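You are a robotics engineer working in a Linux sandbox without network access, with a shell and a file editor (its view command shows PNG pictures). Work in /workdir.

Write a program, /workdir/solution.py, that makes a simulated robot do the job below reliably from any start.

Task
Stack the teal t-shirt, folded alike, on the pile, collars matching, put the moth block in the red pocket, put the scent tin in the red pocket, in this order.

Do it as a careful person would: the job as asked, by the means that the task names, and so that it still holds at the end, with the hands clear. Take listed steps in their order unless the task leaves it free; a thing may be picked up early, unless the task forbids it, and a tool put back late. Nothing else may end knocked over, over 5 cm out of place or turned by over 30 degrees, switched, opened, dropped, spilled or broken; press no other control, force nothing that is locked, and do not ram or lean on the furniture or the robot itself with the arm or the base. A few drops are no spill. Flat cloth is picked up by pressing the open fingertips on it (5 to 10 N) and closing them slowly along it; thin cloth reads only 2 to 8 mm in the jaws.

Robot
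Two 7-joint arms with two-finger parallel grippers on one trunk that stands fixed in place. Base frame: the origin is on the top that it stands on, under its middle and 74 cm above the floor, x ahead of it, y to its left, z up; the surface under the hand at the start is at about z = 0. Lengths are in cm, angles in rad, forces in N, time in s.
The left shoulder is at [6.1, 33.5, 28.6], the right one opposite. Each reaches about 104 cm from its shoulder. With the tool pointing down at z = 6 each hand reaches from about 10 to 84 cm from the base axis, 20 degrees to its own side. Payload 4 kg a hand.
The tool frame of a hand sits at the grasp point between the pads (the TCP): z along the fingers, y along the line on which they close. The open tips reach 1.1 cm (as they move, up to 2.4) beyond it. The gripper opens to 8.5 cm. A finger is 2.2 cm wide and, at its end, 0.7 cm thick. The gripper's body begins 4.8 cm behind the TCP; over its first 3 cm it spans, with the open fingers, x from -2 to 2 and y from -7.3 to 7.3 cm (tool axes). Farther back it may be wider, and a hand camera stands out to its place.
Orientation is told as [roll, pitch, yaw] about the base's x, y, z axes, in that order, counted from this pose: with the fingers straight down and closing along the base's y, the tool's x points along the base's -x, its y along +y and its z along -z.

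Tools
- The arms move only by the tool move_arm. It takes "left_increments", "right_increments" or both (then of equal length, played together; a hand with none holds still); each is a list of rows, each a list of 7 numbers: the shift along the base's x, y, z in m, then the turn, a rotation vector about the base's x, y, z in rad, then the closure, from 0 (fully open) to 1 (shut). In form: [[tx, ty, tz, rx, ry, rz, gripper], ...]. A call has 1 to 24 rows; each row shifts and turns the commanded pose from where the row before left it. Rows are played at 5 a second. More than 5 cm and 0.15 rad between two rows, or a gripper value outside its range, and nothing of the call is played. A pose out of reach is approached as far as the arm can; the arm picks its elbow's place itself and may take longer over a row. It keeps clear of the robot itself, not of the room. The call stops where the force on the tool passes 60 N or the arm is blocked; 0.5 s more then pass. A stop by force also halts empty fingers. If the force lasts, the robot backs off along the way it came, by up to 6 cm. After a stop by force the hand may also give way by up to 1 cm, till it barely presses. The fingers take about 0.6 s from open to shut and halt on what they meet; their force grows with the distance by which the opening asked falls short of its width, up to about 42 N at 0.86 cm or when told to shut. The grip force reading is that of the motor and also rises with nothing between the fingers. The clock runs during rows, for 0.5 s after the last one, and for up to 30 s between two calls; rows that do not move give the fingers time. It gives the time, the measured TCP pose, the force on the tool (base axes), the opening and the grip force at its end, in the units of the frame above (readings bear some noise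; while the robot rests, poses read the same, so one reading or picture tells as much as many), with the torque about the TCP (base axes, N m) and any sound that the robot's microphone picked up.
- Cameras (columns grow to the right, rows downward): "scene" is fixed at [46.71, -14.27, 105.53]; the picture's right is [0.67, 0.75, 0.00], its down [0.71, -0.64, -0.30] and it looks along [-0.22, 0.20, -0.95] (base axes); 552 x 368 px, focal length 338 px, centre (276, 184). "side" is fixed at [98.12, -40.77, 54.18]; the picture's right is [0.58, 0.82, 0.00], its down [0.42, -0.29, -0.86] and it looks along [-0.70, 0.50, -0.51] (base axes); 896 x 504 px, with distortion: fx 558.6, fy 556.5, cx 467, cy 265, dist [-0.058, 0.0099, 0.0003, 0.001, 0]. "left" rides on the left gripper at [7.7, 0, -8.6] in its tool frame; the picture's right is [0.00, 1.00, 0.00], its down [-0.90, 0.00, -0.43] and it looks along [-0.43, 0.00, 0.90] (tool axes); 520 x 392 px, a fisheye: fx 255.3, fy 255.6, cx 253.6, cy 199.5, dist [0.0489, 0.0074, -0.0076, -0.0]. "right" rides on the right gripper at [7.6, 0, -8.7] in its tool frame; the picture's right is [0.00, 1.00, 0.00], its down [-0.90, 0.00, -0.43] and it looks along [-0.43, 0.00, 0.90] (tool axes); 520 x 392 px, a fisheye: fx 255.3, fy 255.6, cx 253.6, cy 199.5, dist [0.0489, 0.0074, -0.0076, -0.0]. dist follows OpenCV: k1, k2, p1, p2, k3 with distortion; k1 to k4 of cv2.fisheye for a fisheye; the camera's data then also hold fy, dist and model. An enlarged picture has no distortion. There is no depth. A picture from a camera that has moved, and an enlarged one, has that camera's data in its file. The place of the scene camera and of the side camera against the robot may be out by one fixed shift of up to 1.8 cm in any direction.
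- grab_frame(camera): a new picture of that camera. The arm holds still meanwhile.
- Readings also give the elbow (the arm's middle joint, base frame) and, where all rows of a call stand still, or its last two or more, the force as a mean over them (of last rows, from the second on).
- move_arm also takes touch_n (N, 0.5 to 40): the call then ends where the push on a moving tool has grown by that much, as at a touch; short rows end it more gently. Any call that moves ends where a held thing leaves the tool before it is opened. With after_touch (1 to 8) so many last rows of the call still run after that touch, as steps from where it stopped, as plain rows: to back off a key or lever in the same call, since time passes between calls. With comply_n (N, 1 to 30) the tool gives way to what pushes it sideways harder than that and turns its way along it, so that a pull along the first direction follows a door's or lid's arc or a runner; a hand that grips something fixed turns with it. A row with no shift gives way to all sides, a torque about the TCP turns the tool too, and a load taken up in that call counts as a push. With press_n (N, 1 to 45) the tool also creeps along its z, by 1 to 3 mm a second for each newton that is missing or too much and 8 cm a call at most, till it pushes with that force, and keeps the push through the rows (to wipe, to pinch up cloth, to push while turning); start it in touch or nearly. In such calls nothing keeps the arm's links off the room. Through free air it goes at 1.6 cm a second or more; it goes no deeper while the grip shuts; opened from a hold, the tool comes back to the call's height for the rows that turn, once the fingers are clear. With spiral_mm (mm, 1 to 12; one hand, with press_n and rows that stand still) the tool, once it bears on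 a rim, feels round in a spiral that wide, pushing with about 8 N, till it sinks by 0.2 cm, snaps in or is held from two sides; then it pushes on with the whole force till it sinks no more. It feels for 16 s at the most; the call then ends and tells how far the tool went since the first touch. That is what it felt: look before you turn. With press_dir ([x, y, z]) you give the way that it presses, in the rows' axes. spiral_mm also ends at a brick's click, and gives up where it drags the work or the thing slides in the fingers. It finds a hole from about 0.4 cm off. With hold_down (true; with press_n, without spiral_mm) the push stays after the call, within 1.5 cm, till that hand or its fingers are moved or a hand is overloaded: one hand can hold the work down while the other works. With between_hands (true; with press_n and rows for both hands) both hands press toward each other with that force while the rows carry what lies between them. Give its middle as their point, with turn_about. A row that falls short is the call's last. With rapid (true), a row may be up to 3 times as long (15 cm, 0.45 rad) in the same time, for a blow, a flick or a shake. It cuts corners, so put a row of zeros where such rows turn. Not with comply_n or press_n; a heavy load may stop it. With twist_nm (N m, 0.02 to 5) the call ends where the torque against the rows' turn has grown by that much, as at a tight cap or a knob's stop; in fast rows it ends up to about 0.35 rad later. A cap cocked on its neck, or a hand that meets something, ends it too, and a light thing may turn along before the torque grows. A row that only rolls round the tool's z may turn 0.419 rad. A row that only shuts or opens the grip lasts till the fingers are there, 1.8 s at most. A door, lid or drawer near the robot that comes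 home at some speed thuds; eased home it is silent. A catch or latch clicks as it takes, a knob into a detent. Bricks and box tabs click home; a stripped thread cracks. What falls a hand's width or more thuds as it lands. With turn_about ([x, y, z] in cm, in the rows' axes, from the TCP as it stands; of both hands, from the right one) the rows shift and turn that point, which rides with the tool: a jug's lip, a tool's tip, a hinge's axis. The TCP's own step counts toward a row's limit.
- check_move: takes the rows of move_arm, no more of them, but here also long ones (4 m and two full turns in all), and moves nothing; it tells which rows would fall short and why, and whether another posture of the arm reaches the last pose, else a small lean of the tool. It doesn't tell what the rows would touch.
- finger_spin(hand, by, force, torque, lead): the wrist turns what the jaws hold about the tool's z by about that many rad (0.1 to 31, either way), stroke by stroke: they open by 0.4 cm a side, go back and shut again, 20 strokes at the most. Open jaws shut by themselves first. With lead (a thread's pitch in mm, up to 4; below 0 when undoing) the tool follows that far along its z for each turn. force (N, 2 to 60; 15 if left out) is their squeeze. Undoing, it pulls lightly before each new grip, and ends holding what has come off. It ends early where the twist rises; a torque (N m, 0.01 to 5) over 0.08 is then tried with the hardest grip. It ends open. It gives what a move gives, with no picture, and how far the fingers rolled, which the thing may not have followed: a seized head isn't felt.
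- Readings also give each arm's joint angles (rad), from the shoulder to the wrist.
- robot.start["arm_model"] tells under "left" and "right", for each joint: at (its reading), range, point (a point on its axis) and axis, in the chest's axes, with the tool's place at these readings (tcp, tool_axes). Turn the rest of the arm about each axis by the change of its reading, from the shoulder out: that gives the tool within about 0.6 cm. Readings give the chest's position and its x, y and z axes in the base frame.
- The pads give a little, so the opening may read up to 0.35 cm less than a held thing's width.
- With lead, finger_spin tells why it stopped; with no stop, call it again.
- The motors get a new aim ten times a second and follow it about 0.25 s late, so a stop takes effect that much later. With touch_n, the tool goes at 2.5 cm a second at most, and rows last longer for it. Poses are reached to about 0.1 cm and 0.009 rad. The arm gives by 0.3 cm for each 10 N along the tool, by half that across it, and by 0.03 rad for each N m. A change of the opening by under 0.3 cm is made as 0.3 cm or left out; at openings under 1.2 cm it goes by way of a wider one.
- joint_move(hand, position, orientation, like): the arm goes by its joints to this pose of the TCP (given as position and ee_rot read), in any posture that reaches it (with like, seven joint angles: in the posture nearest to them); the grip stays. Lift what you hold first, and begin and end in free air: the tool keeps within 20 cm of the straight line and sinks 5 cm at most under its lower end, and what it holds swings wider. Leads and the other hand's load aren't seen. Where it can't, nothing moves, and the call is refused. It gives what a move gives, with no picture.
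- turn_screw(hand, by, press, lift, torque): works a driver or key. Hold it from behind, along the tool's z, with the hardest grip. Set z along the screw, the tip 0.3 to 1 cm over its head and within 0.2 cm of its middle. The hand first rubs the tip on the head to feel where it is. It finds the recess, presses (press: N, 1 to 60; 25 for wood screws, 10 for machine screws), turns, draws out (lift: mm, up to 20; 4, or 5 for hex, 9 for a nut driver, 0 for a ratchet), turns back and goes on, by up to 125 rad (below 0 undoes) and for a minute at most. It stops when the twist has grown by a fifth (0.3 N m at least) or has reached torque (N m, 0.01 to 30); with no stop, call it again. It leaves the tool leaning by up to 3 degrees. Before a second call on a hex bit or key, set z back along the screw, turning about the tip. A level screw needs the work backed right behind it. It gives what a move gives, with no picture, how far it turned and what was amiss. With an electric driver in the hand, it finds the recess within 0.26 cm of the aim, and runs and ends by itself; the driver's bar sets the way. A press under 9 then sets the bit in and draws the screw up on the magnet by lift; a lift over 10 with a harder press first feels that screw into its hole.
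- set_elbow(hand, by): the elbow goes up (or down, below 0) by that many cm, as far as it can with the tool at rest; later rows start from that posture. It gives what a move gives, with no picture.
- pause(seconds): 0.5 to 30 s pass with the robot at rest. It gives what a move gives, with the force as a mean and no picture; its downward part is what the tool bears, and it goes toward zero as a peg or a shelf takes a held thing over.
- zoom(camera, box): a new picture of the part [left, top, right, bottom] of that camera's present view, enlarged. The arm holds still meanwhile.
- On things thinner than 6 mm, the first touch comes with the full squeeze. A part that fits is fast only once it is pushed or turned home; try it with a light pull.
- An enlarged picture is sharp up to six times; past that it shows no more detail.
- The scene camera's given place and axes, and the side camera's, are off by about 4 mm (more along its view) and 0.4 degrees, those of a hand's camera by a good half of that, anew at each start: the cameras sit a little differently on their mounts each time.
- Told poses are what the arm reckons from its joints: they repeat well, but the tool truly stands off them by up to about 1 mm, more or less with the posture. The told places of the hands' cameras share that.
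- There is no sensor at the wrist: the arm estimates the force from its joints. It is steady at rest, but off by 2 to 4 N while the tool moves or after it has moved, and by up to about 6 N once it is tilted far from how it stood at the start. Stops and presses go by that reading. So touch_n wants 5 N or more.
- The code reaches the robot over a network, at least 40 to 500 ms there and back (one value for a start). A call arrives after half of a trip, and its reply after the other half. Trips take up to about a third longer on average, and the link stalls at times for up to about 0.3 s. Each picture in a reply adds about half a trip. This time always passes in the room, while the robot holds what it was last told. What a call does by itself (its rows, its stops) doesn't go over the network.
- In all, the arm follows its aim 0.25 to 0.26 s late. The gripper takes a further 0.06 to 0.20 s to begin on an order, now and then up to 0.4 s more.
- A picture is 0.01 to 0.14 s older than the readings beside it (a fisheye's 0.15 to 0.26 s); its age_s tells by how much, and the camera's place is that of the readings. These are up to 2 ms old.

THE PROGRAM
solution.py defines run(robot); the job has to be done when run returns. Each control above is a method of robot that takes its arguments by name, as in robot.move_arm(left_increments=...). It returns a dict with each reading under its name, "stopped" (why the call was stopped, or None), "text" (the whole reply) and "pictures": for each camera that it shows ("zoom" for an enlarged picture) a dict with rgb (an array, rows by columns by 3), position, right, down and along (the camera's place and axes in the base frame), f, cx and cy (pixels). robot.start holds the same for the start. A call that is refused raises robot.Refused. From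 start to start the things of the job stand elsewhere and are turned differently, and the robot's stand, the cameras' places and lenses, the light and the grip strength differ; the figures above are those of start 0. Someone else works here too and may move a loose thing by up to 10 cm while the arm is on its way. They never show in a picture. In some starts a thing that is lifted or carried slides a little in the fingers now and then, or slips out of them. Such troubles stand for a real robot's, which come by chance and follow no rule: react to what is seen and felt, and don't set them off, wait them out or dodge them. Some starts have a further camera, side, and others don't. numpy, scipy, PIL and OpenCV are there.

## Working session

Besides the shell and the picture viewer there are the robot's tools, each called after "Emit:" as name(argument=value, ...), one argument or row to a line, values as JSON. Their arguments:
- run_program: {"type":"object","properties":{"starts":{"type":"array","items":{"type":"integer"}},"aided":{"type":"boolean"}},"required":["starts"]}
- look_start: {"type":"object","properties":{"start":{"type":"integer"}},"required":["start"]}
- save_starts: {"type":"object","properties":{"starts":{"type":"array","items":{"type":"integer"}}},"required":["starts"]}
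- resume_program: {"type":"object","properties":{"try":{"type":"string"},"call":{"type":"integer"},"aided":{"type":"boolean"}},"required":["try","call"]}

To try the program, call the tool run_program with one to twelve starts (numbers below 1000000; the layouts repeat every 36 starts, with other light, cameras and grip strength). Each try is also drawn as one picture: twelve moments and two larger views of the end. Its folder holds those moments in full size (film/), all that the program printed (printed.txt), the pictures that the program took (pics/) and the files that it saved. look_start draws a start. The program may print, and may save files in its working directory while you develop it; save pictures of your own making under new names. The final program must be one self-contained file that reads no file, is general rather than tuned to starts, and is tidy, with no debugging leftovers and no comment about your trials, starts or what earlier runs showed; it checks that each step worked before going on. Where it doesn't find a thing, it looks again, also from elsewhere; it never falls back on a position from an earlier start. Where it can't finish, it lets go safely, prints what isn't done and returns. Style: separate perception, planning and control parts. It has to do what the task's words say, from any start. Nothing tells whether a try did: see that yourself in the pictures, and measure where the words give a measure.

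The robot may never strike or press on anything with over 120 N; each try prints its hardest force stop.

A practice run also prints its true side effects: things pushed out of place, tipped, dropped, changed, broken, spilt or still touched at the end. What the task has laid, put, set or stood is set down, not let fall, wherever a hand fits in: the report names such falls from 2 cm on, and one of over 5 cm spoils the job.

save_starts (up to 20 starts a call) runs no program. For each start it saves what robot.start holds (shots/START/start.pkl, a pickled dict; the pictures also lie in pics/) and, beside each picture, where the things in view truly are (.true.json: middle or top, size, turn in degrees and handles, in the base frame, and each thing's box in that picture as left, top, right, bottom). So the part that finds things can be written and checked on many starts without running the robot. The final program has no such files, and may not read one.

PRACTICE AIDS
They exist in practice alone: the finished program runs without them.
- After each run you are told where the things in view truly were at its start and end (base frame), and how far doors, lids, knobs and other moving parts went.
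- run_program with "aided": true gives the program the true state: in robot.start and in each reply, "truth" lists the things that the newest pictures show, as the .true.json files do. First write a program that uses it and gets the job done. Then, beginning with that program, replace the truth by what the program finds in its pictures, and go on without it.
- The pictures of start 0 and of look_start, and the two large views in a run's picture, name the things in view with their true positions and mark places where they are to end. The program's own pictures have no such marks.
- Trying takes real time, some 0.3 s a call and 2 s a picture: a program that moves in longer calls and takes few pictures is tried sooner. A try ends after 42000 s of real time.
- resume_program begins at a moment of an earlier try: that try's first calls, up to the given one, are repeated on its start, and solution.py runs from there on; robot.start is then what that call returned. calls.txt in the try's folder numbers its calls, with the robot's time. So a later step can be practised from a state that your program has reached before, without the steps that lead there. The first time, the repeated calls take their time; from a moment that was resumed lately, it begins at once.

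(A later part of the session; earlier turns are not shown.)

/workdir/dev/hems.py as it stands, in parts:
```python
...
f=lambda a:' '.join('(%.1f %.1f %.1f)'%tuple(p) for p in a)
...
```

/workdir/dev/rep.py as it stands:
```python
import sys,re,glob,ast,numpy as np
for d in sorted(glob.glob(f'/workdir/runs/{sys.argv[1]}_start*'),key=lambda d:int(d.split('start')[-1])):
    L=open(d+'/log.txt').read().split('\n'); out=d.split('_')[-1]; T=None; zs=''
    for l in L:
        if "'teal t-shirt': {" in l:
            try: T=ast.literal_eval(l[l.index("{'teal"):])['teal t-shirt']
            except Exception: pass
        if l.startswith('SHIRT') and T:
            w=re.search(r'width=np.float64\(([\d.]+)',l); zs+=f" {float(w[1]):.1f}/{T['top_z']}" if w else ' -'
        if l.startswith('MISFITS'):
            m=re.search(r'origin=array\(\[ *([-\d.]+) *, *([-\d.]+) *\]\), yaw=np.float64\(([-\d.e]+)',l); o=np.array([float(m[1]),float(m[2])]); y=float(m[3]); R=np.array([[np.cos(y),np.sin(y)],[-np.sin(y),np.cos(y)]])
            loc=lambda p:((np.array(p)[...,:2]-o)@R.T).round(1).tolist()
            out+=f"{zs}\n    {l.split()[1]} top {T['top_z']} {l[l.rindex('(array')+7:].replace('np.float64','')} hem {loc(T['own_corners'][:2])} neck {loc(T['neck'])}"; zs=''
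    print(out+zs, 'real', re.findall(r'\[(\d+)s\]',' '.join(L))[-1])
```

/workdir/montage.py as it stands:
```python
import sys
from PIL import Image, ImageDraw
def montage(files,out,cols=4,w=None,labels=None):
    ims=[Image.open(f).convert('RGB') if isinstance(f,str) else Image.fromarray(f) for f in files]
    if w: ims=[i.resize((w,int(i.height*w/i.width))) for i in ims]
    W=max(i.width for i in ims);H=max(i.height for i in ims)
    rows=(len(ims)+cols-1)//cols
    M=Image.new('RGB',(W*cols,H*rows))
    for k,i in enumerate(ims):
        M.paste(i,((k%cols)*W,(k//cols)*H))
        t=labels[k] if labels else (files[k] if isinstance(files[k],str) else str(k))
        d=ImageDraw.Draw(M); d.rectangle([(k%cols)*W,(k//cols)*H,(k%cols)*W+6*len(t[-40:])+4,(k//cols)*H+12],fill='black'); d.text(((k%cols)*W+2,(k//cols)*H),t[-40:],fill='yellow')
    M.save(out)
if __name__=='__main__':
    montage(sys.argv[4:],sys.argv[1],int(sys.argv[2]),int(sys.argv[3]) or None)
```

View /workdir/tmp/folds0.png

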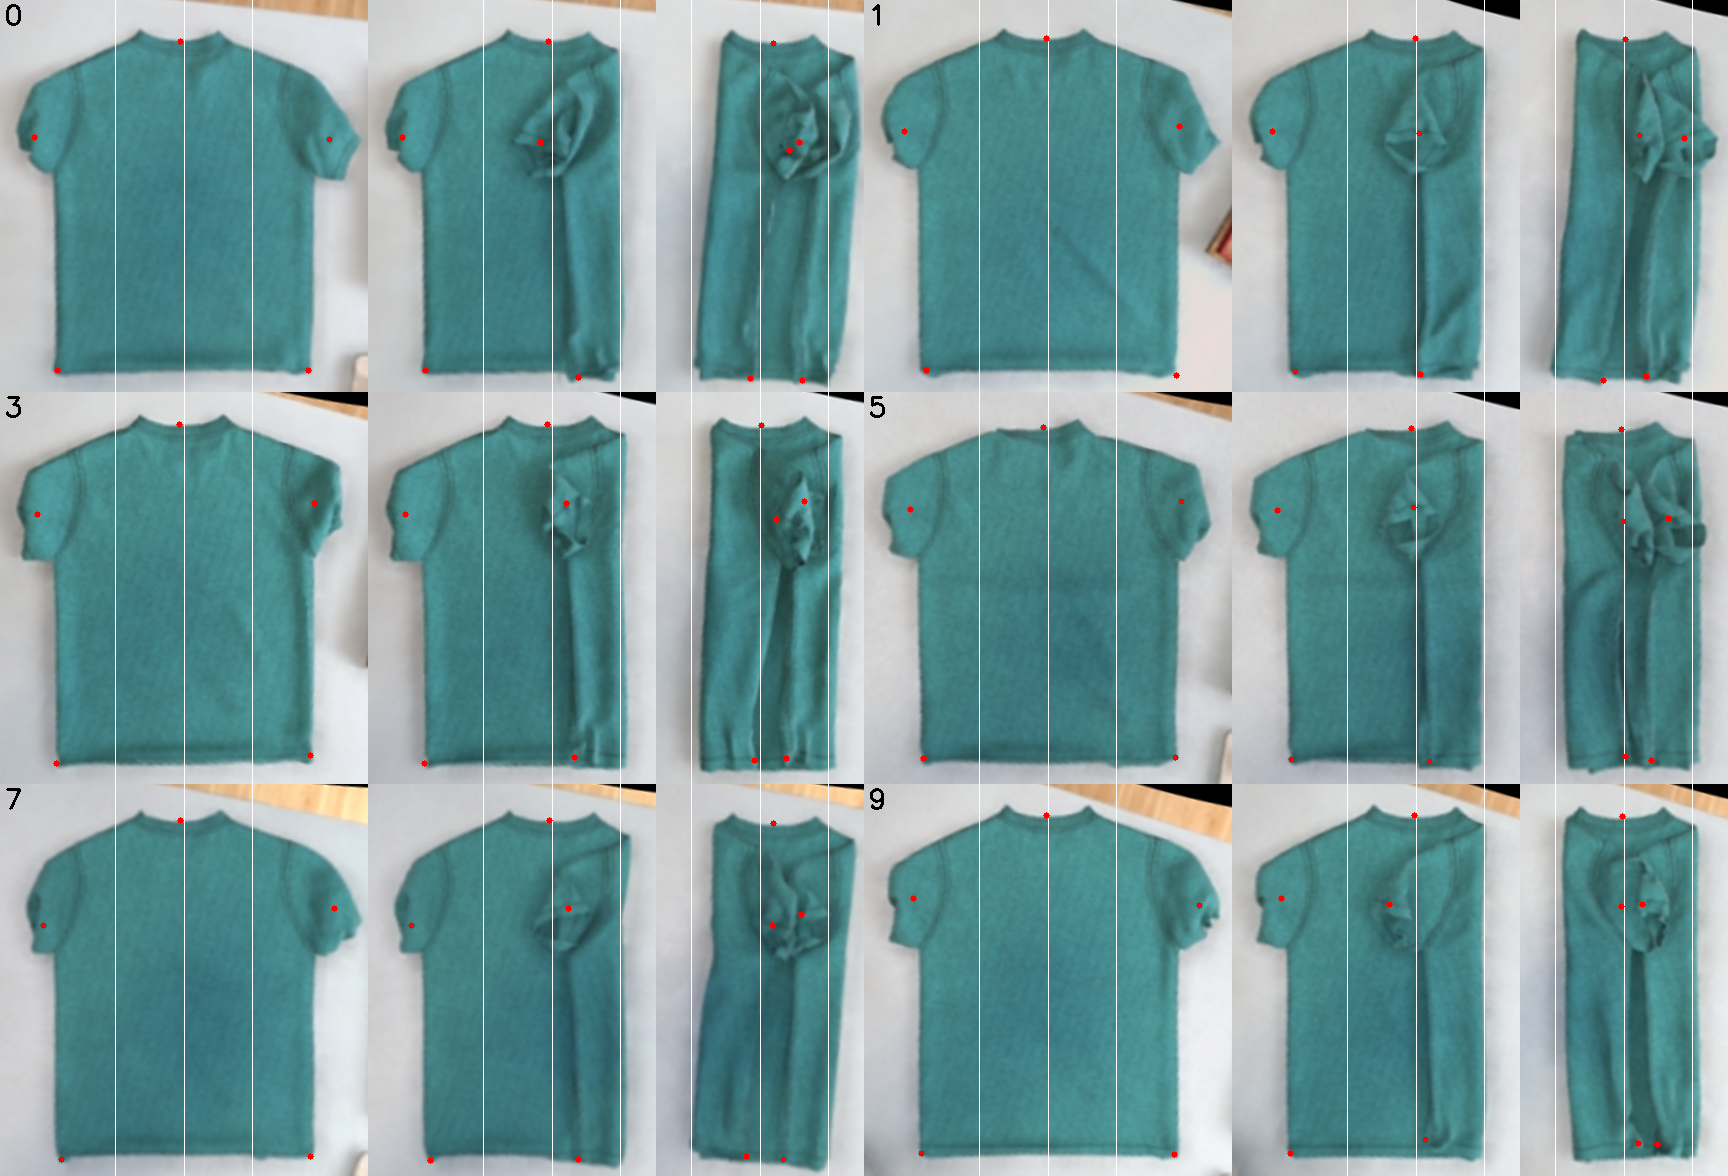

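View /workdir/tmp/folds1.png

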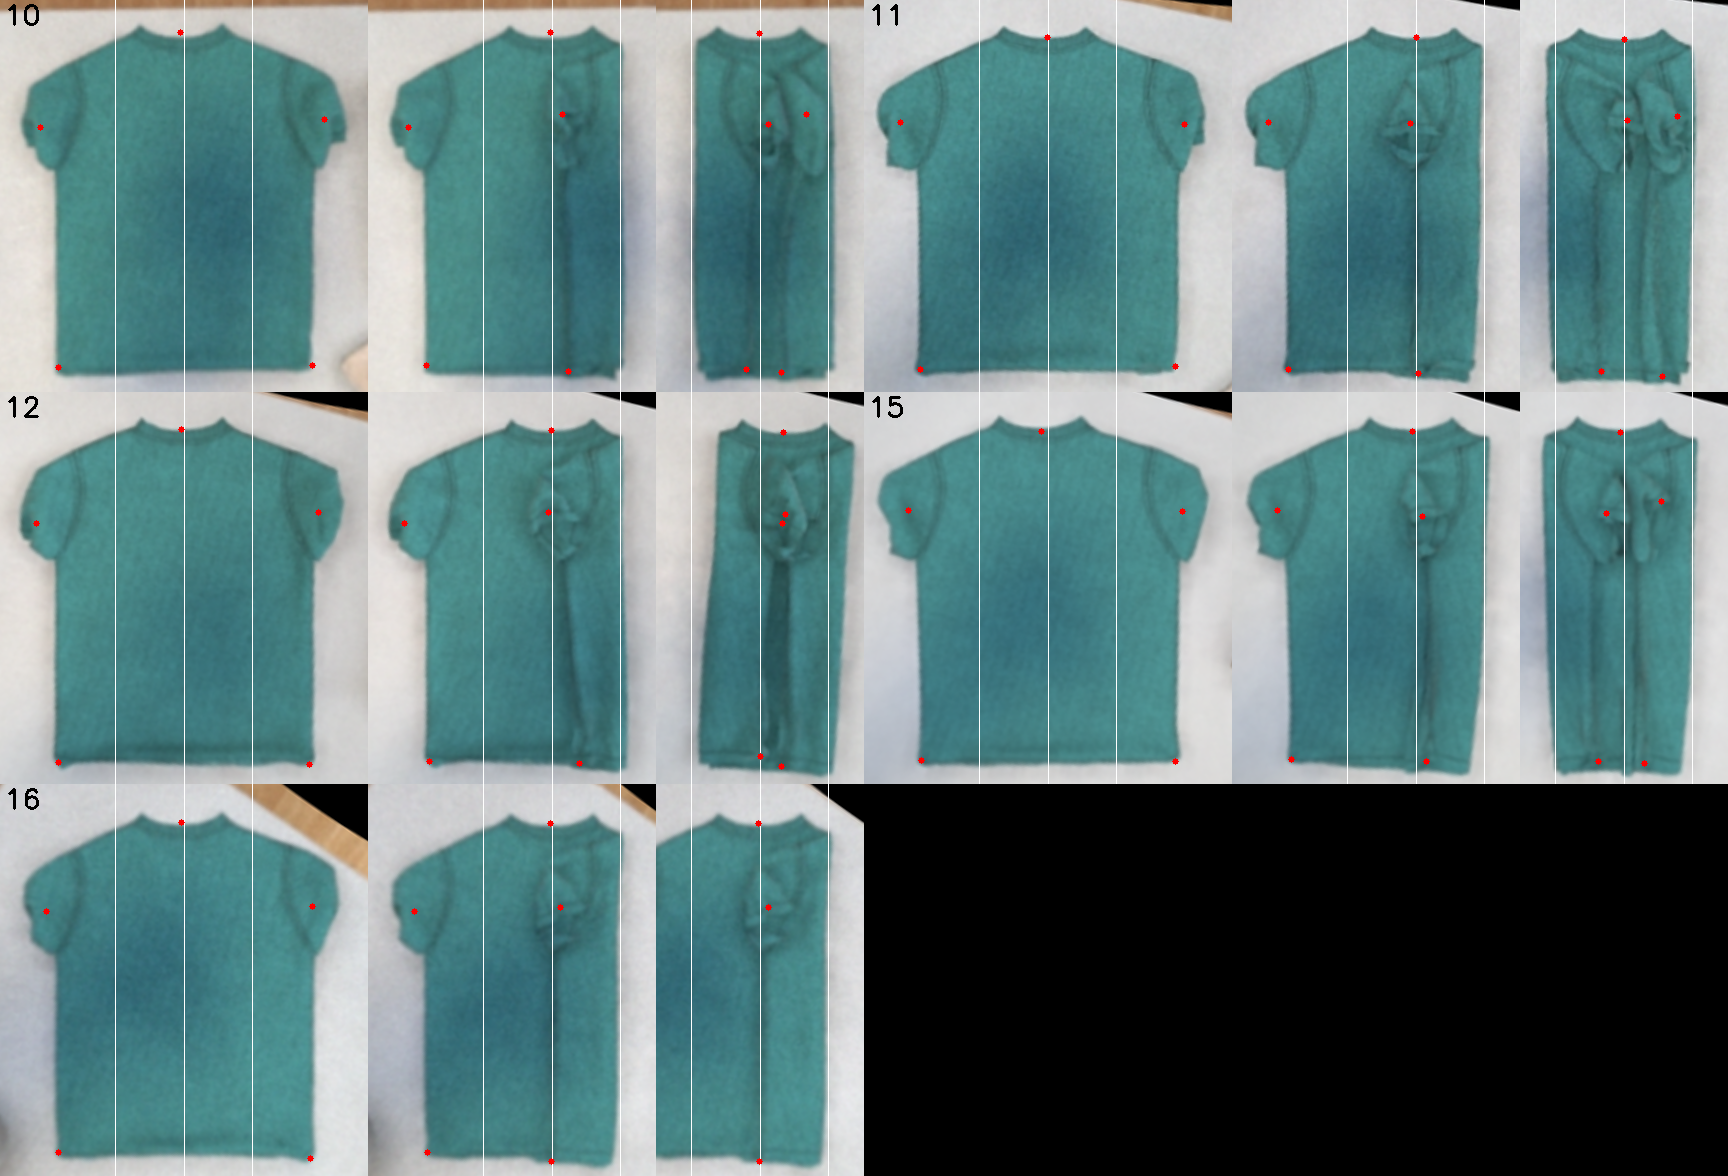

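```bash
cd /workdir && cat dev/v6.py; grep -n "TUNE = " -A2 tmp/src_006/2_planning.py; python3 dev/folds.py 006; python3 dev/rep.py 006 | cut -c1-200 | grep -v patted | head -50
```

```text
VARIANTS = {
 0: dict(after='pat'),
 1: dict(release='sweep', after='stroke'),
 2: dict(spread=2.4, goal=-0.6, after='stroke'),
 3: dict(sleeve_turn=(0.7, 0.7), tilt=0.7),
 4: dict(sleeve_turn=(0.7, 0.7), goal=-0.6, release='sweep', spread=2.4, after='pat'),
 5: dict(sleeve_sweep=5.0, tilt=0.15, release='sweep'),
 7: dict(sleeve_sweep=5.0, goal=-0.6, bite=1.7, last_z=2.2),
 9: dict(sleeve_turn=(0.7, 0), goal=-0.6, bite=1.7, release='sweep', tilt=0.3),
 14: dict(spread=0.6, tilt=0.7, last_z=2.2, goal=-0.6),
 19: dict(spread=2.4, sleeve_turn=(0.4, 0), tilt=0.3),
 6: dict(drop=('hoisted', 'left'), cap=4600),
 8: dict(drop=('hem up', 'right'), cap=4600),
}
11:TUNE = dict(bite=2.2, tilt=0.45, release='draw', spread=1.2, goal=0.2, sleeve_turn=(0, 0), sleeve_sweep=2.0, trail=3.7,
12-            last_z=1.5, hem_sweep=3.0)
13-
 0 | (0 -15.8) (-1 15.3) (30 18.0) (30 -15.5) (41 0.4) | (-0 -4.7) (-1 15.1) (30 18.0) (29 -4.3) (41 0.1) | (-1 -4.6) (-1 3.4) (30 2.0) (31 -6.9) (41 0.3)
 1 | (1 -15.8) (0 15.7) (30 16.8) (32 -16.2) (42 -0.0) | (-1 -3.5) (0 15.6) (30 16.8) (31 -2.1) (41 -0.1) | (-1 -3.0) (0 5.0) (31 4.1) (31 -2.8) (41 -0.1)
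 2 | (0 -15.5) (-1 14.9) (31 18.0) (31 -16.7) (41 0.4) | (-1 -4.1) (-1 14.8) (31 18.0) (30 -2.5) (41 -0.0) | (-1 -3.9) (-0 2.9) (30 1.2) (30 -5.9) (41 -0.3)
 3 | (0 -15.3) (0 15.6) (31 18.2) (31 -16.3) (42 0.6) | (0 -4.9) (0 15.7) (31 18.2) (31 -4.1) (42 0.5) | (0 -4.9) (-0 2.1) (32 4.3) (31 -6.2) (42 0.5)
 4 | (0 -15.6) (1 15.7) (30 16.6) (31 -15.9) (42 0.6) | (0 -4.1) (1 15.6) (30 16.6) (32 -4.0) (42 0.5) | (0 -3.8) (1 1.6) (33 4.0) (32 -5.0) (42 0.5)
 5 | (0 -16.2) (1 15.3) (30 16.5) (31 -17.2) (42 -0.0) | (-0 -5.2) (1 15.3) (30 16.5) (31 -2.3) (42 -0.1) | (-0 -5.1) (0 4.4) (29 0.2) (30 -3.2) (42 -0.2)
 6 | (-0 -16.3) (1 15.0) (30 21.3) (31 -17.0) (42 0.5) | (-1 -4.0) (1 15.0) (30 21.3) (31 -2.7) (42 0.4) | (-1 -4.1) (-1 4.7) (30 0.1) (33 -5.7) (42 0.4)
 7 | (-0 -15.8) (-0 15.3) (31 18.6) (31 -18.1) (42 0.3) | (0 -3.2) (0 15.2) (31 18.6) (31 4.0) (42 0.3) | (-0 -3.5) (0 0.6) (30 -3.4) (31 3.5) (42 0.3)
 9 | (-0 -15.9) (-1 16.0) (30 16.6) (33 -16.2) (42 0.1) | (0 -3.7) (-1 15.8) (30 16.6) (32 -3.7) (42 -0.1) | (-0 -3.6) (-0 1.5) (30 1.6) (33 -5.6) (42 -0.1)
14 | (0 -16.0) (-1 14.7) (30 20.7) (29 -18.5) (41 0.5) | (1 -3.3) (-1 14.6) (30 20.7) (29 -0.2) (41 0.3) | (2 -4.5) (-1 2.0) (31 -3.7) (29 -1.4) (41 -0.2)
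19 | (1 -16.0) (0 15.8) (34 16.4) (33 -16.2) (43 -0.1) | (1 -5.3) (0 15.6) (34 16.4) (33 -5.0) (43 -0.1) | (1 -5.0) (1 1.4) (34 2.9) (34 -5.8) (43 -0.0)
start0 - - 31.6/2.9 24.9/3.6 17.8/4.3
    stacked top 9.8 [-0.7,  0.3,  1.7,  0.1]), 380, (29.96)) hem [[-8.1, -7.6], [-8.0, 3.7]] neck [-9.2, 0.8]
    after top 9.7 [-0.8,  0.5,  1.6,  0.3]), 382, (27.84)) hem [[-8.3, -7.6], [-8.1, 3.7]] neck [-9.4, 0.8] real 3742
start1 - - 31.8/3.3 24.4/3.3 18.2/3.7
    stacked top 9.0 [-0.6,  0. ,  1.6, -1. ]), 356, (35.8)) hem [[-7.7, -3.8], [-7.5, 3.1]] neck [-9.3, -0.8]
    after top 10.2 [ 3.2, -5.6,  3.1, -1.8]), 326, (36.2)) hem [[-8.7, -4.1], [-8.6, 3.4]] neck [-11.6, -2.2] real 3609
start2 - - 31.5/2.7 24.5/2.9 17.5/4.4
    stacked top 9.0 [-1.7,  1.8,  0.5, -0.8]), 368, (25.16)) hem [[-6.6, -7.4], [-5.7, 1.0]] neck [-9.7, 0.4]
    after top 10.7 [ 3.8, -8.8,  1.8,  1. ]), 236, (6.92)) hem [[-9.4, -8.5], [-10.9, 1.0]] neck [-14.1, 0.4] real 3524
start3 - - 32.1/2.7 26.1/3.2 18.5/3.4
    stacked top 8.4 [-1.3,  1. ,  1.3,  1.2]), 397, (36.08)) hem [[-7.6, -7.7], [-7.0, 9.1]] neck [-8.8, 1.6] real 3620
start4 - - 31.9/3.2 25.4/3.2 17.9/3.5
    stacked top 8.4 [-0.4,  0.3,  1.3,  0.6]), 383, (23.76)) hem [[-7.0, -2.8], [-6.4, 0.4]] neck [-10.2, 1.7]
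    after top 7.9 [0.2, 0.3, 1.3, 0.7]), 393, (21.2)) hem [[-7.1, -2.9], [-6.6, 0.4]] neck [-10.6, 1.7] real 4042
start5 - - 31.6/3.4 25.3/3.4 18.7/3.6
    stacked top 8.4 [-0.9,  1. ,  3.7, -0.2]), 425, (37.68)) hem [[-6.3, -12.3], [-6.7, 3.4]] neck [-9.3, 0.7] real 3324
start6 - - - 31.5/3.2 24.5/4.0 19.1/3.7
    stacked top 9.2 [-0.5,  1. ,  1.1,  0.9]), 418, (44.12)) hem [[-6.2, -5.6], [-5.2, 5.5]] neck [-10.1, 0.4] real 4177
start7 - - 31.5/3.4 24.3/3.4 16.6/3.7 - - - - 30.6/3.4 real 5242
start8 - - - - - - - - 31.2/2.9 real 4674
start9 - - 31.6/3.6 24.6/3.6 17.3/3.9
    stacked top 8.9 [-0.5,  0.9,  1.6, -0.1]), 388, (39.48)) hem [[-7.1, -10.2], [-6.7, 2.0]] neck [-10.1, 0.1] real 3449
start14 - - 31.4/2.5 24.8/3.8 17.3/4.8
    stacked top 9.1 [-2. ,  1.5,  0.8, -0.5]), 361, (29.56)) hem [[-7.3, -10.4], [-6.2, 1.8]] neck [-8.7, 1.2] real 3159
start19 - - 31.9/2.9 26.0/3.5 18.3/3.8
    stacked top 8.4 [-1.5,  1.1,  1. ,  0.5]), 407, (37.84)) hem [[-7.0, -6.8], [-6.8, 4.0]] neck [-9.2, 0.9] real 3175
```

View /workdir/tmp/folds0.png

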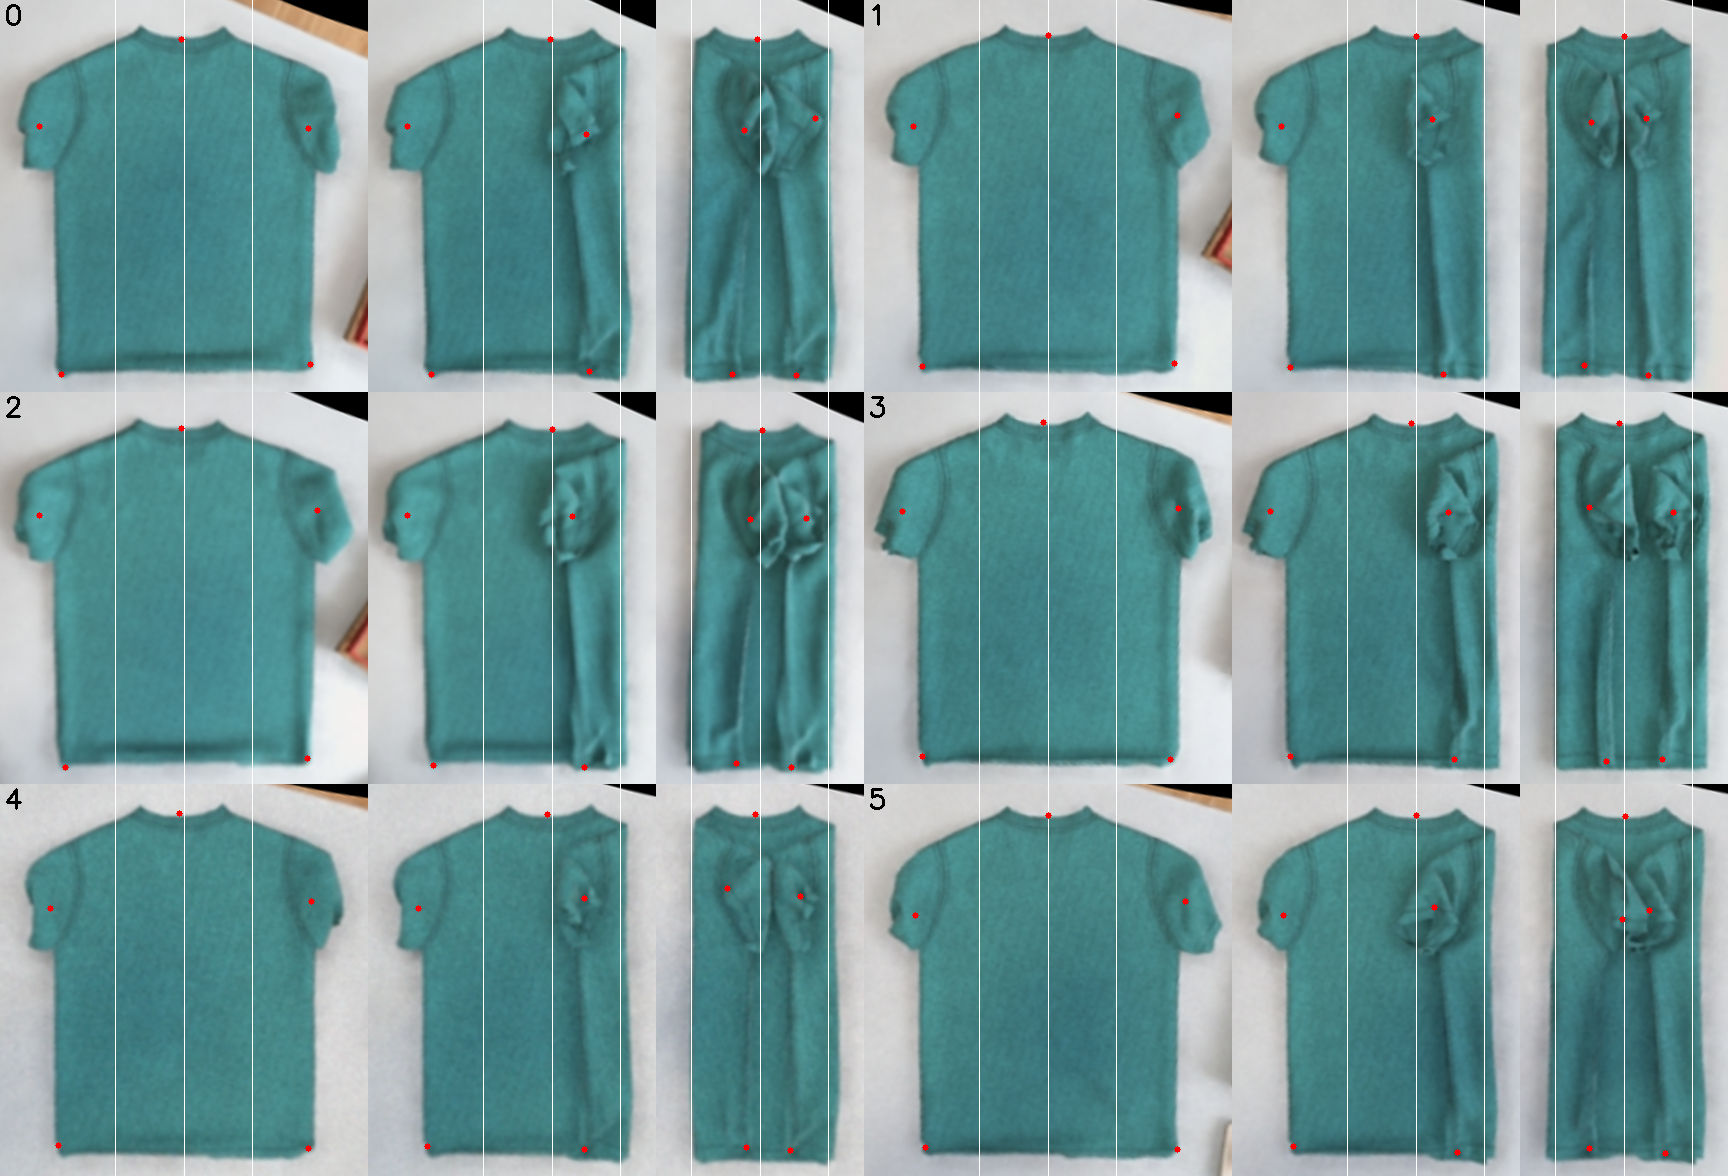

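```bash
cd /workdir && for r in 006 007; do for d in $(ls -d runs/${r}_start* | sort -t t -k4 -n); do echo "$d $(grep 'pinch<take_cloth<stack move_arm' $d/log.txt | sed -E 's/.*sim [0-9.]+ +//; s/ q \[[^]]*\]//g; s/ g [0-9.]+//g' | awk 'NR%2==0' | head -2 | tr '\n' ' ') :: $(grep 'carry<stack move_arm' $d/log.txt | sed -n 3p | grep -oE ' w [0-9.]+' | tr '\n' ' ')"; done; done | cut -c1-330; python3 montage.py tmp/m3.png 3 640 $(for s in 0 1 3 5 7 9 10 11 12 15 18; do echo runs/007_start$s/hanging_side.png; done)
```

```text
runs/006_start0 | l [60.6 33.1 2.8] w 0.3 F [-0.2 2.0 5.7] | r [64.8 20.1 3.0] w 0.22 F [2.3 -1.2 6.1]  ::  w 0.22  w 0.22 
runs/006_start1 | l [58.0 22.5 2.8] w 0.26 F [0.9 2.9 6.7] | r [62.1 8.7 2.9] w 0.0 F [2.5 -0.6 5.1] | r [63.0 8.3 3.6] w 3.68 F [-0.4 -0.4 1.9]  ::  w 0.26  w 0.29 
runs/006_start14 | l [52.1 21.3 2.8] w 0.25 F [0.7 3.6 4.2] | r [55.9 8.3 2.9] w 0.19 F [1.2 -1.5 4.9]  ::  w 0.25  w 0.19 
runs/006_start19 | l [62.1 32.8 2.9] w 0.31 F [1.7 1.4 5.8] | r [66.1 18.9 2.9] w 0.2 F [2.0 0.6 5.5]  ::  w 0.31  w 0.2 
runs/006_start2 | l [54.0 28.9 2.8] w 0.24 F [1.1 -0.8 5.5] | r [58.5 16.6 2.8] w 0.44 F [2.2 -1.9 7.3]  ::  w 0.2  w 0.28 
runs/006_start3 | l [60.5 17.9 2.9] w 0.32 F [1.1 1.4 3.8] | r [64.1 3.6 2.9] w 0.25 F [-0.2 -1.3 5.2]  ::  w 0.32  w 0.22 
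runs/006_start4 | l [60.7 16.5 2.9] w 0.32 F [1.5 -0.1 6.5] | r [63.9 3.1 2.9] w 0.19 F [0.9 0.2 5.6]  ::  w 0.29  w 0.19 
runs/006_start5 | l [60.1 17.3 2.8] w 0.27 F [0.0 1.0 7.0] | r [63.4 3.0 3.0] w 0.24 F [2.2 -0.2 6.0]  ::  w 0.27  w 0.24 
runs/006_start6 | l [55.3 23.1 2.8] w 0.27 F [2.9 1.6 6.4] | r [61.1 9.0 2.9] w 0.2 F [1.2 2.4 5.4]  ::  w 0.24  w 0.2 
runs/006_start7 | l [63.9 16.6 2.8] w 0.19 F [4.0 1.5 5.7] | r [65.6 3.5 2.7] w 0.19 F [2.8 -0.1 5.8]  ::  w 0.19  w 0.13 
runs/006_start8  :: 
runs/006_start9 | l [51.2 26.3 2.9] w 0.22 F [2.4 2.8 6.1] | r [57.1 13.4 2.9] w 0.0 F [2.1 -0.7 5.4] | r [58.0 13.1 3.6] w 3.2 F [-0.7 1.6 1.7]  ::  w 0.22  w 0.14 
runs/007_start0 | l [65.4 25.4 2.8] w 0.18 F [1.3 2.6 7.1] | r [63.8 12.8 2.8] w 0.15 F [0.3 -2.8 7.9]  ::  w 0.15  w 0.15 
runs/007_start1 | l [60.2 19.8 2.8] w 0.19 F [0.7 1.0 8.1] | r [61.4 8.6 2.8] w 0.32 F [2.4 -1.8 8.2]  ::  w 0.16  w 0.29 
runs/007_start10 | l [65.1 22.0 2.8] w 0.32 F [-0.6 2.2 5.9] | r [64.3 9.2 2.9] w 0.29 F [2.3 -2.8 6.4]  ::  w 0.32  w 0.23 
runs/007_start11 | l [60.3 17.5 2.8] w 0.23 F [1.3 -0.1 8.4] | r [63.5 3.8 2.8] w 0.23 F [2.0 -2.2 7.4]  ::  w 0.23  w 0.23 
runs/007_start12 | l [61.1 13.9 2.8] w 0.32 F [1.4 1.1 7.8] | r [63.9 1.4 2.8] w 0.0 F [1.4 -2.3 6.5] | r [64.6 1.0 3.6] w 4.0 F [-0.6 -2.7 0.5]  ::  w 0.32  w 0.29 
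runs/007_start15 | l [58.7 20.6 2.8] w 0.29 F [4.3 -0.3 5.5] | r [62.8 6.8 2.8] w 0.0 F [3.3 -2.1 5.5] | r [63.7 6.5 3.5] w 3.68 F [1.0 -0.5 -0.3]  ::  w 0.29  w 0.24 
runs/007_start16  :: 
runs/007_start18 | l [60.4 16.8 2.8] w 0.29 F [1.7 1.5 6.9] | r [63.3 4.1 2.8] w 0.2 F [1.1 -1.5 8.0]  ::  w 0.29  w 0.2 
runs/007_start3 | l [62.0 14.5 2.8] w 0.25 F [0.9 1.6 4.9] | r [64.0 2.0 2.8] w 0.22 F [0.0 -1.3 5.0]  ::  w 0.25  w 0.22 
runs/007_start5 | l [59.9 15.3 2.8] w 0.63 F [0.7 0.1 6.4] | r [62.6 4.5 2.9] w 0.48 F [2.1 0.0 7.9]  ::  w 0.33  w 0.45 
runs/007_start7 | l [64.2 15.5 2.8] w 0.32 F [2.5 2.5 8.4] | r [65.2 2.4 2.7] w 0.29 F [2.7 -2.2 7.7]  ::  w 0.32  w 0.26 
runs/007_start9 | l [54.4 25.0 2.8] w 0.29 F [1.8 2.0 6.8] | r [56.8 14.0 2.9] w 0.25 F [2.7 -1.0 4.5]  ::  w 0.25  w 0.25 
```

View /workdir/tmp/m3.png

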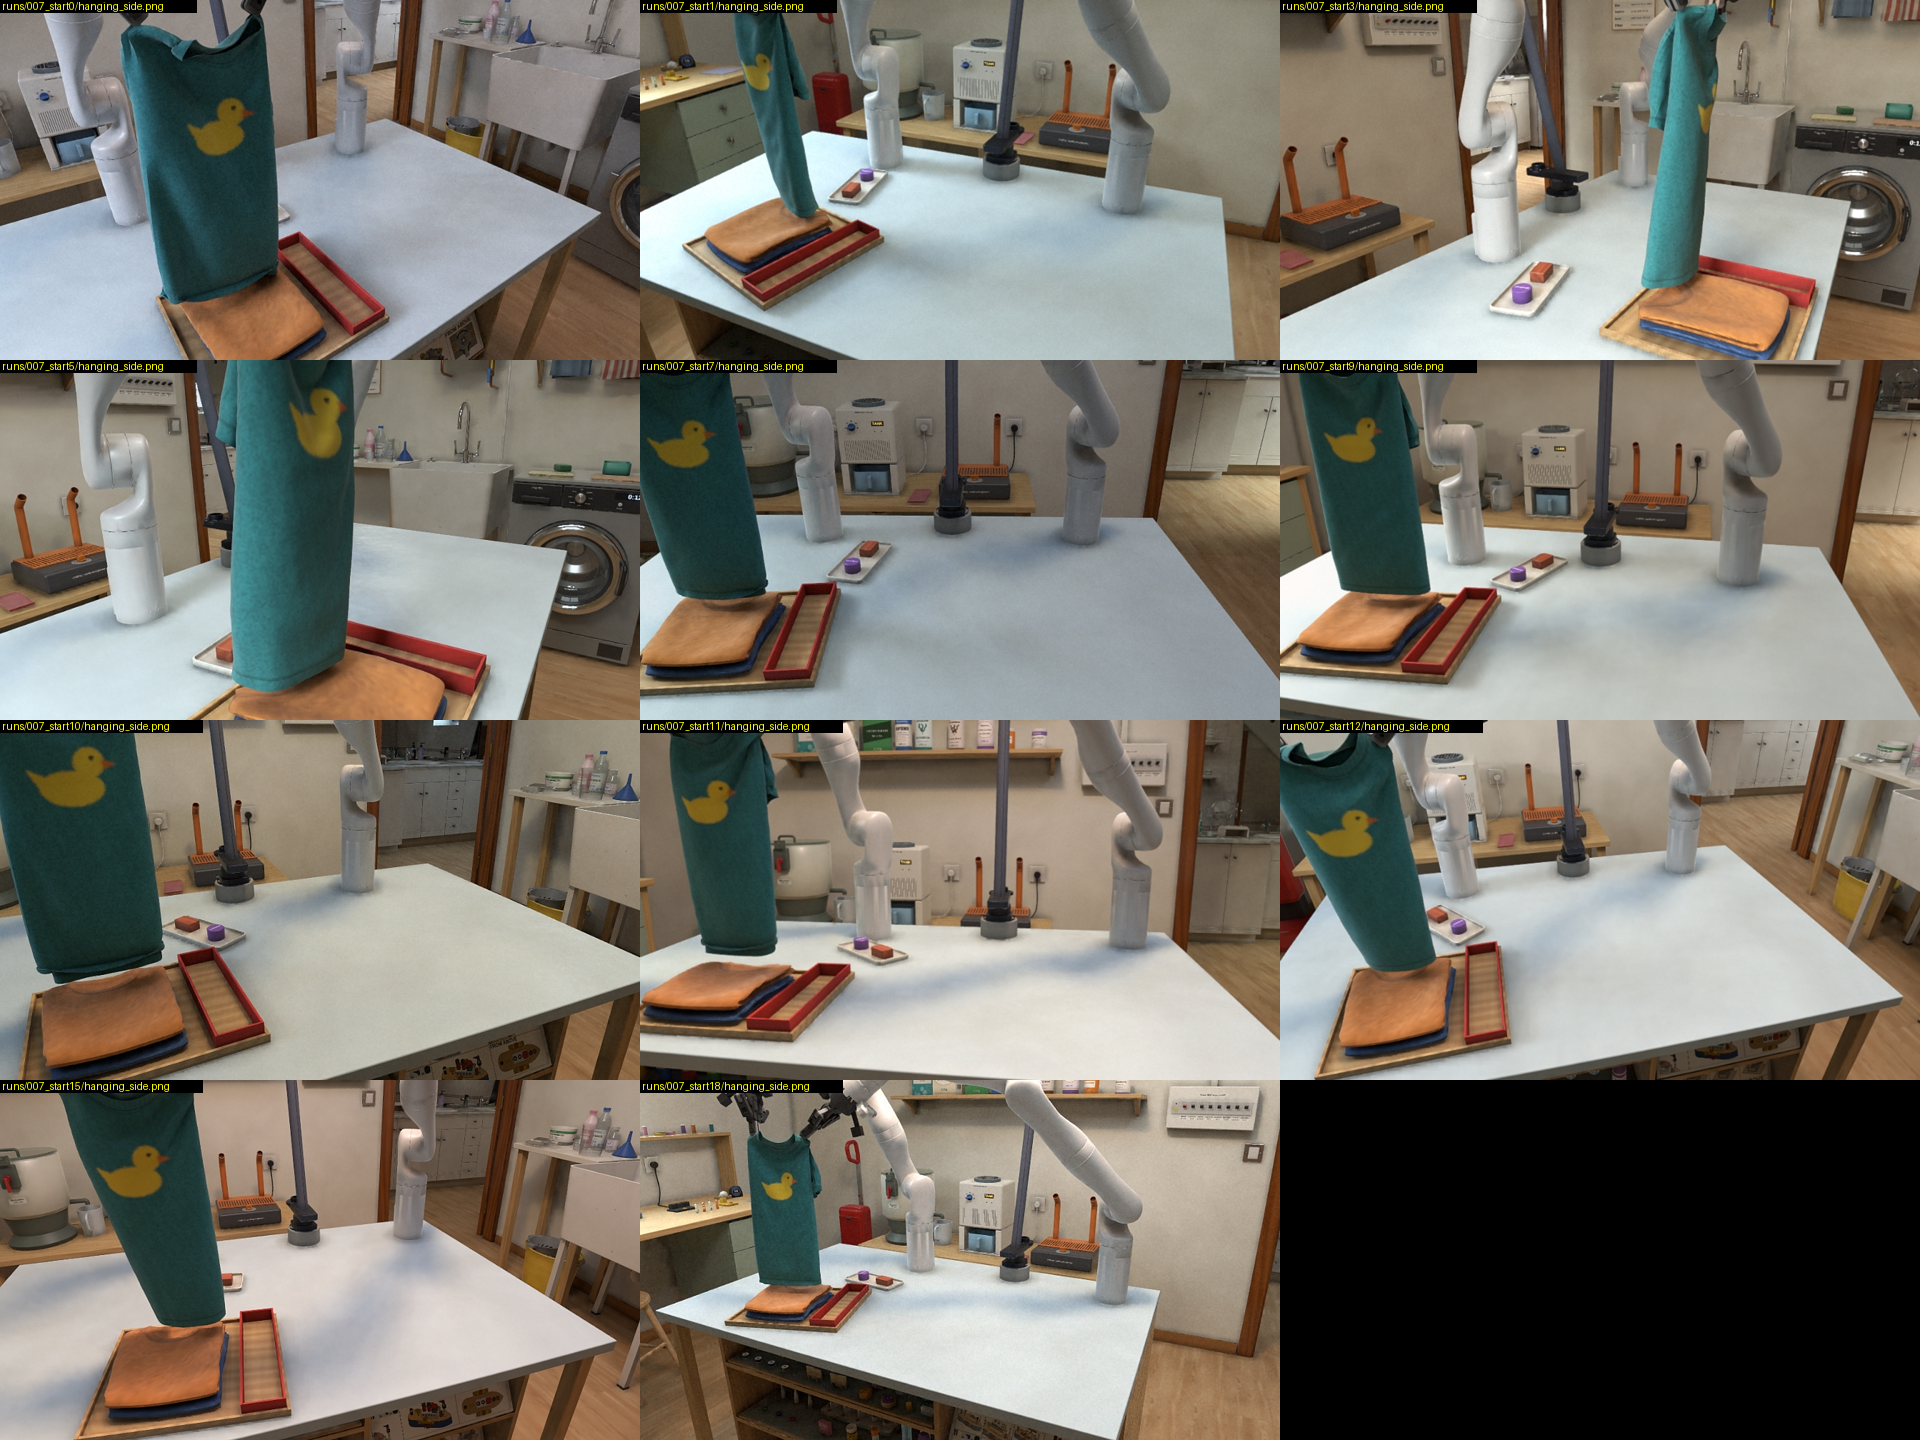

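```bash
cd /workdir && python3 dev/hems.py 006 | cut -c1-150; python3 - <<'EOF'
import cv2,numpy as np
T=[]
for s in (0,1,3,5,7,9,10,11,12,15,18):
    im=cv2.imread(f'runs/007_start{s}/turning_side.png'); f=im.astype(float)
    m=((f[...,1]-f[...,2])>0.2*(f[...,1]+f[...,2])+3)&(f[...,0]<1.45*f[...,1])
    n,l,st,c=cv2.connectedComponentsWithStats(cv2.morphologyEx(m.astype('u1'),cv2.MORPH_OPEN,np.ones((5,5))))
    k=1+st[1:,4].argmax(); x,y,w,h=st[k,:4]; r=int(max(w,h)*.7); p=cv2.copyMakeBorder(im,400,400,400,400,0)
    t=cv2.resize(p[400+y+h//2-r:400+y+h//2+r,400+x+w//2-r:400+x+w//2+r],(450,450),interpolation=cv2.INTER_CUBIC); cv2.putText(t,str(s),(5,28),0,1,(0,255,255),2); T.append(t)
T.append(T[0]*0); cv2.imwrite('tmp/m3.png',np.vstack([np.hstack(T[i:i+4]) for i in (0,4,8)]))
EOF
```

```text
 0 strip [-4.5, 3.4, 1.9, -7.0] neck 0.1 | hang (-9.5 -6.9 7.5) (-6.7 2.4 7.2) | turn (-8.1 -7.3 5.6) (-7.1 3.7 5.8) | edges 
 1 strip [-3.9, 4.1, 3.7, -3.2] neck -0.4 | hang (-9.2 -3.4 8.1) (-7.0 0.5 8.3) | turn (-7.6 -4.0 6.9) (-7.0 3.9 6.9) | edges 
 2 strip [-4.2, 2.7, 2.1, -5.0] neck 1.0 | hang (-9.1 -5.4 7.9) (-5.2 0.4 6.9) | turn (-6.7 -7.4 6.7) (-5.6 1.1 5.5) | edges 
 3 strip [-4.0, 3.0, 5.1, -5.4] neck 1.3 | hang (-9.7 -6.7 7.9) (-9.2 4.2 7.3) | turn (-7.2 -8.3 6.5) (-6.8 9.3 4.6) | edges 
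 4 strip [-3.3, 2.2, 4.6, -4.5] neck 1.0 | hang (-6.1 -2.4 8.4) (-6.2 -0.2 8.7) | turn (-6.7 -2.9 6.3) (-6.2 0.5 6.1) | edges 
 5 strip [-4.9, 4.6, 0.3, -3.0] neck -0.1 | hang (-10.3 -8.3 7.5) (-7.2 2.1 7.9) | turn (-6.4 -12.4 0.3) (-6.5 3.7 6.7) | edges 
 6 strip [-4.3, 4.5, -0.7, -6.6] neck -0.7 | hang (-8.2 -7.8 6.5) (-4.5 3.6 7.7) | turn (-5.8 -5.8 5.6) (-5.5 5.4 5.7) | edges 
 9 strip [-3.2, 1.9, 1.6, -5.6] neck -0.2 | hang (-8.6 -10.7 8.4) (-7.6 1.0 7.4) | turn (-7.0 -9.9 4.6) (-6.6 2.1 6.6) | edges 
14 strip [-3.7, 2.7, -2.5, -0.2] neck 1.1 | hang (-9.2 -9.1 7.0) (-5.7 1.7 6.2) | turn (-7.3 -9.5 4.3) (-5.7 1.8 6.5) | edges 
19 strip [-4.2, 2.2, 3.7, -5.0] neck 0.9 | hang (-8.5 -4.4 7.5) (-8.2 3.9 8.5) | turn (-7.2 -7.5 7.0) (-6.7 3.7 6.1) | edges 
```

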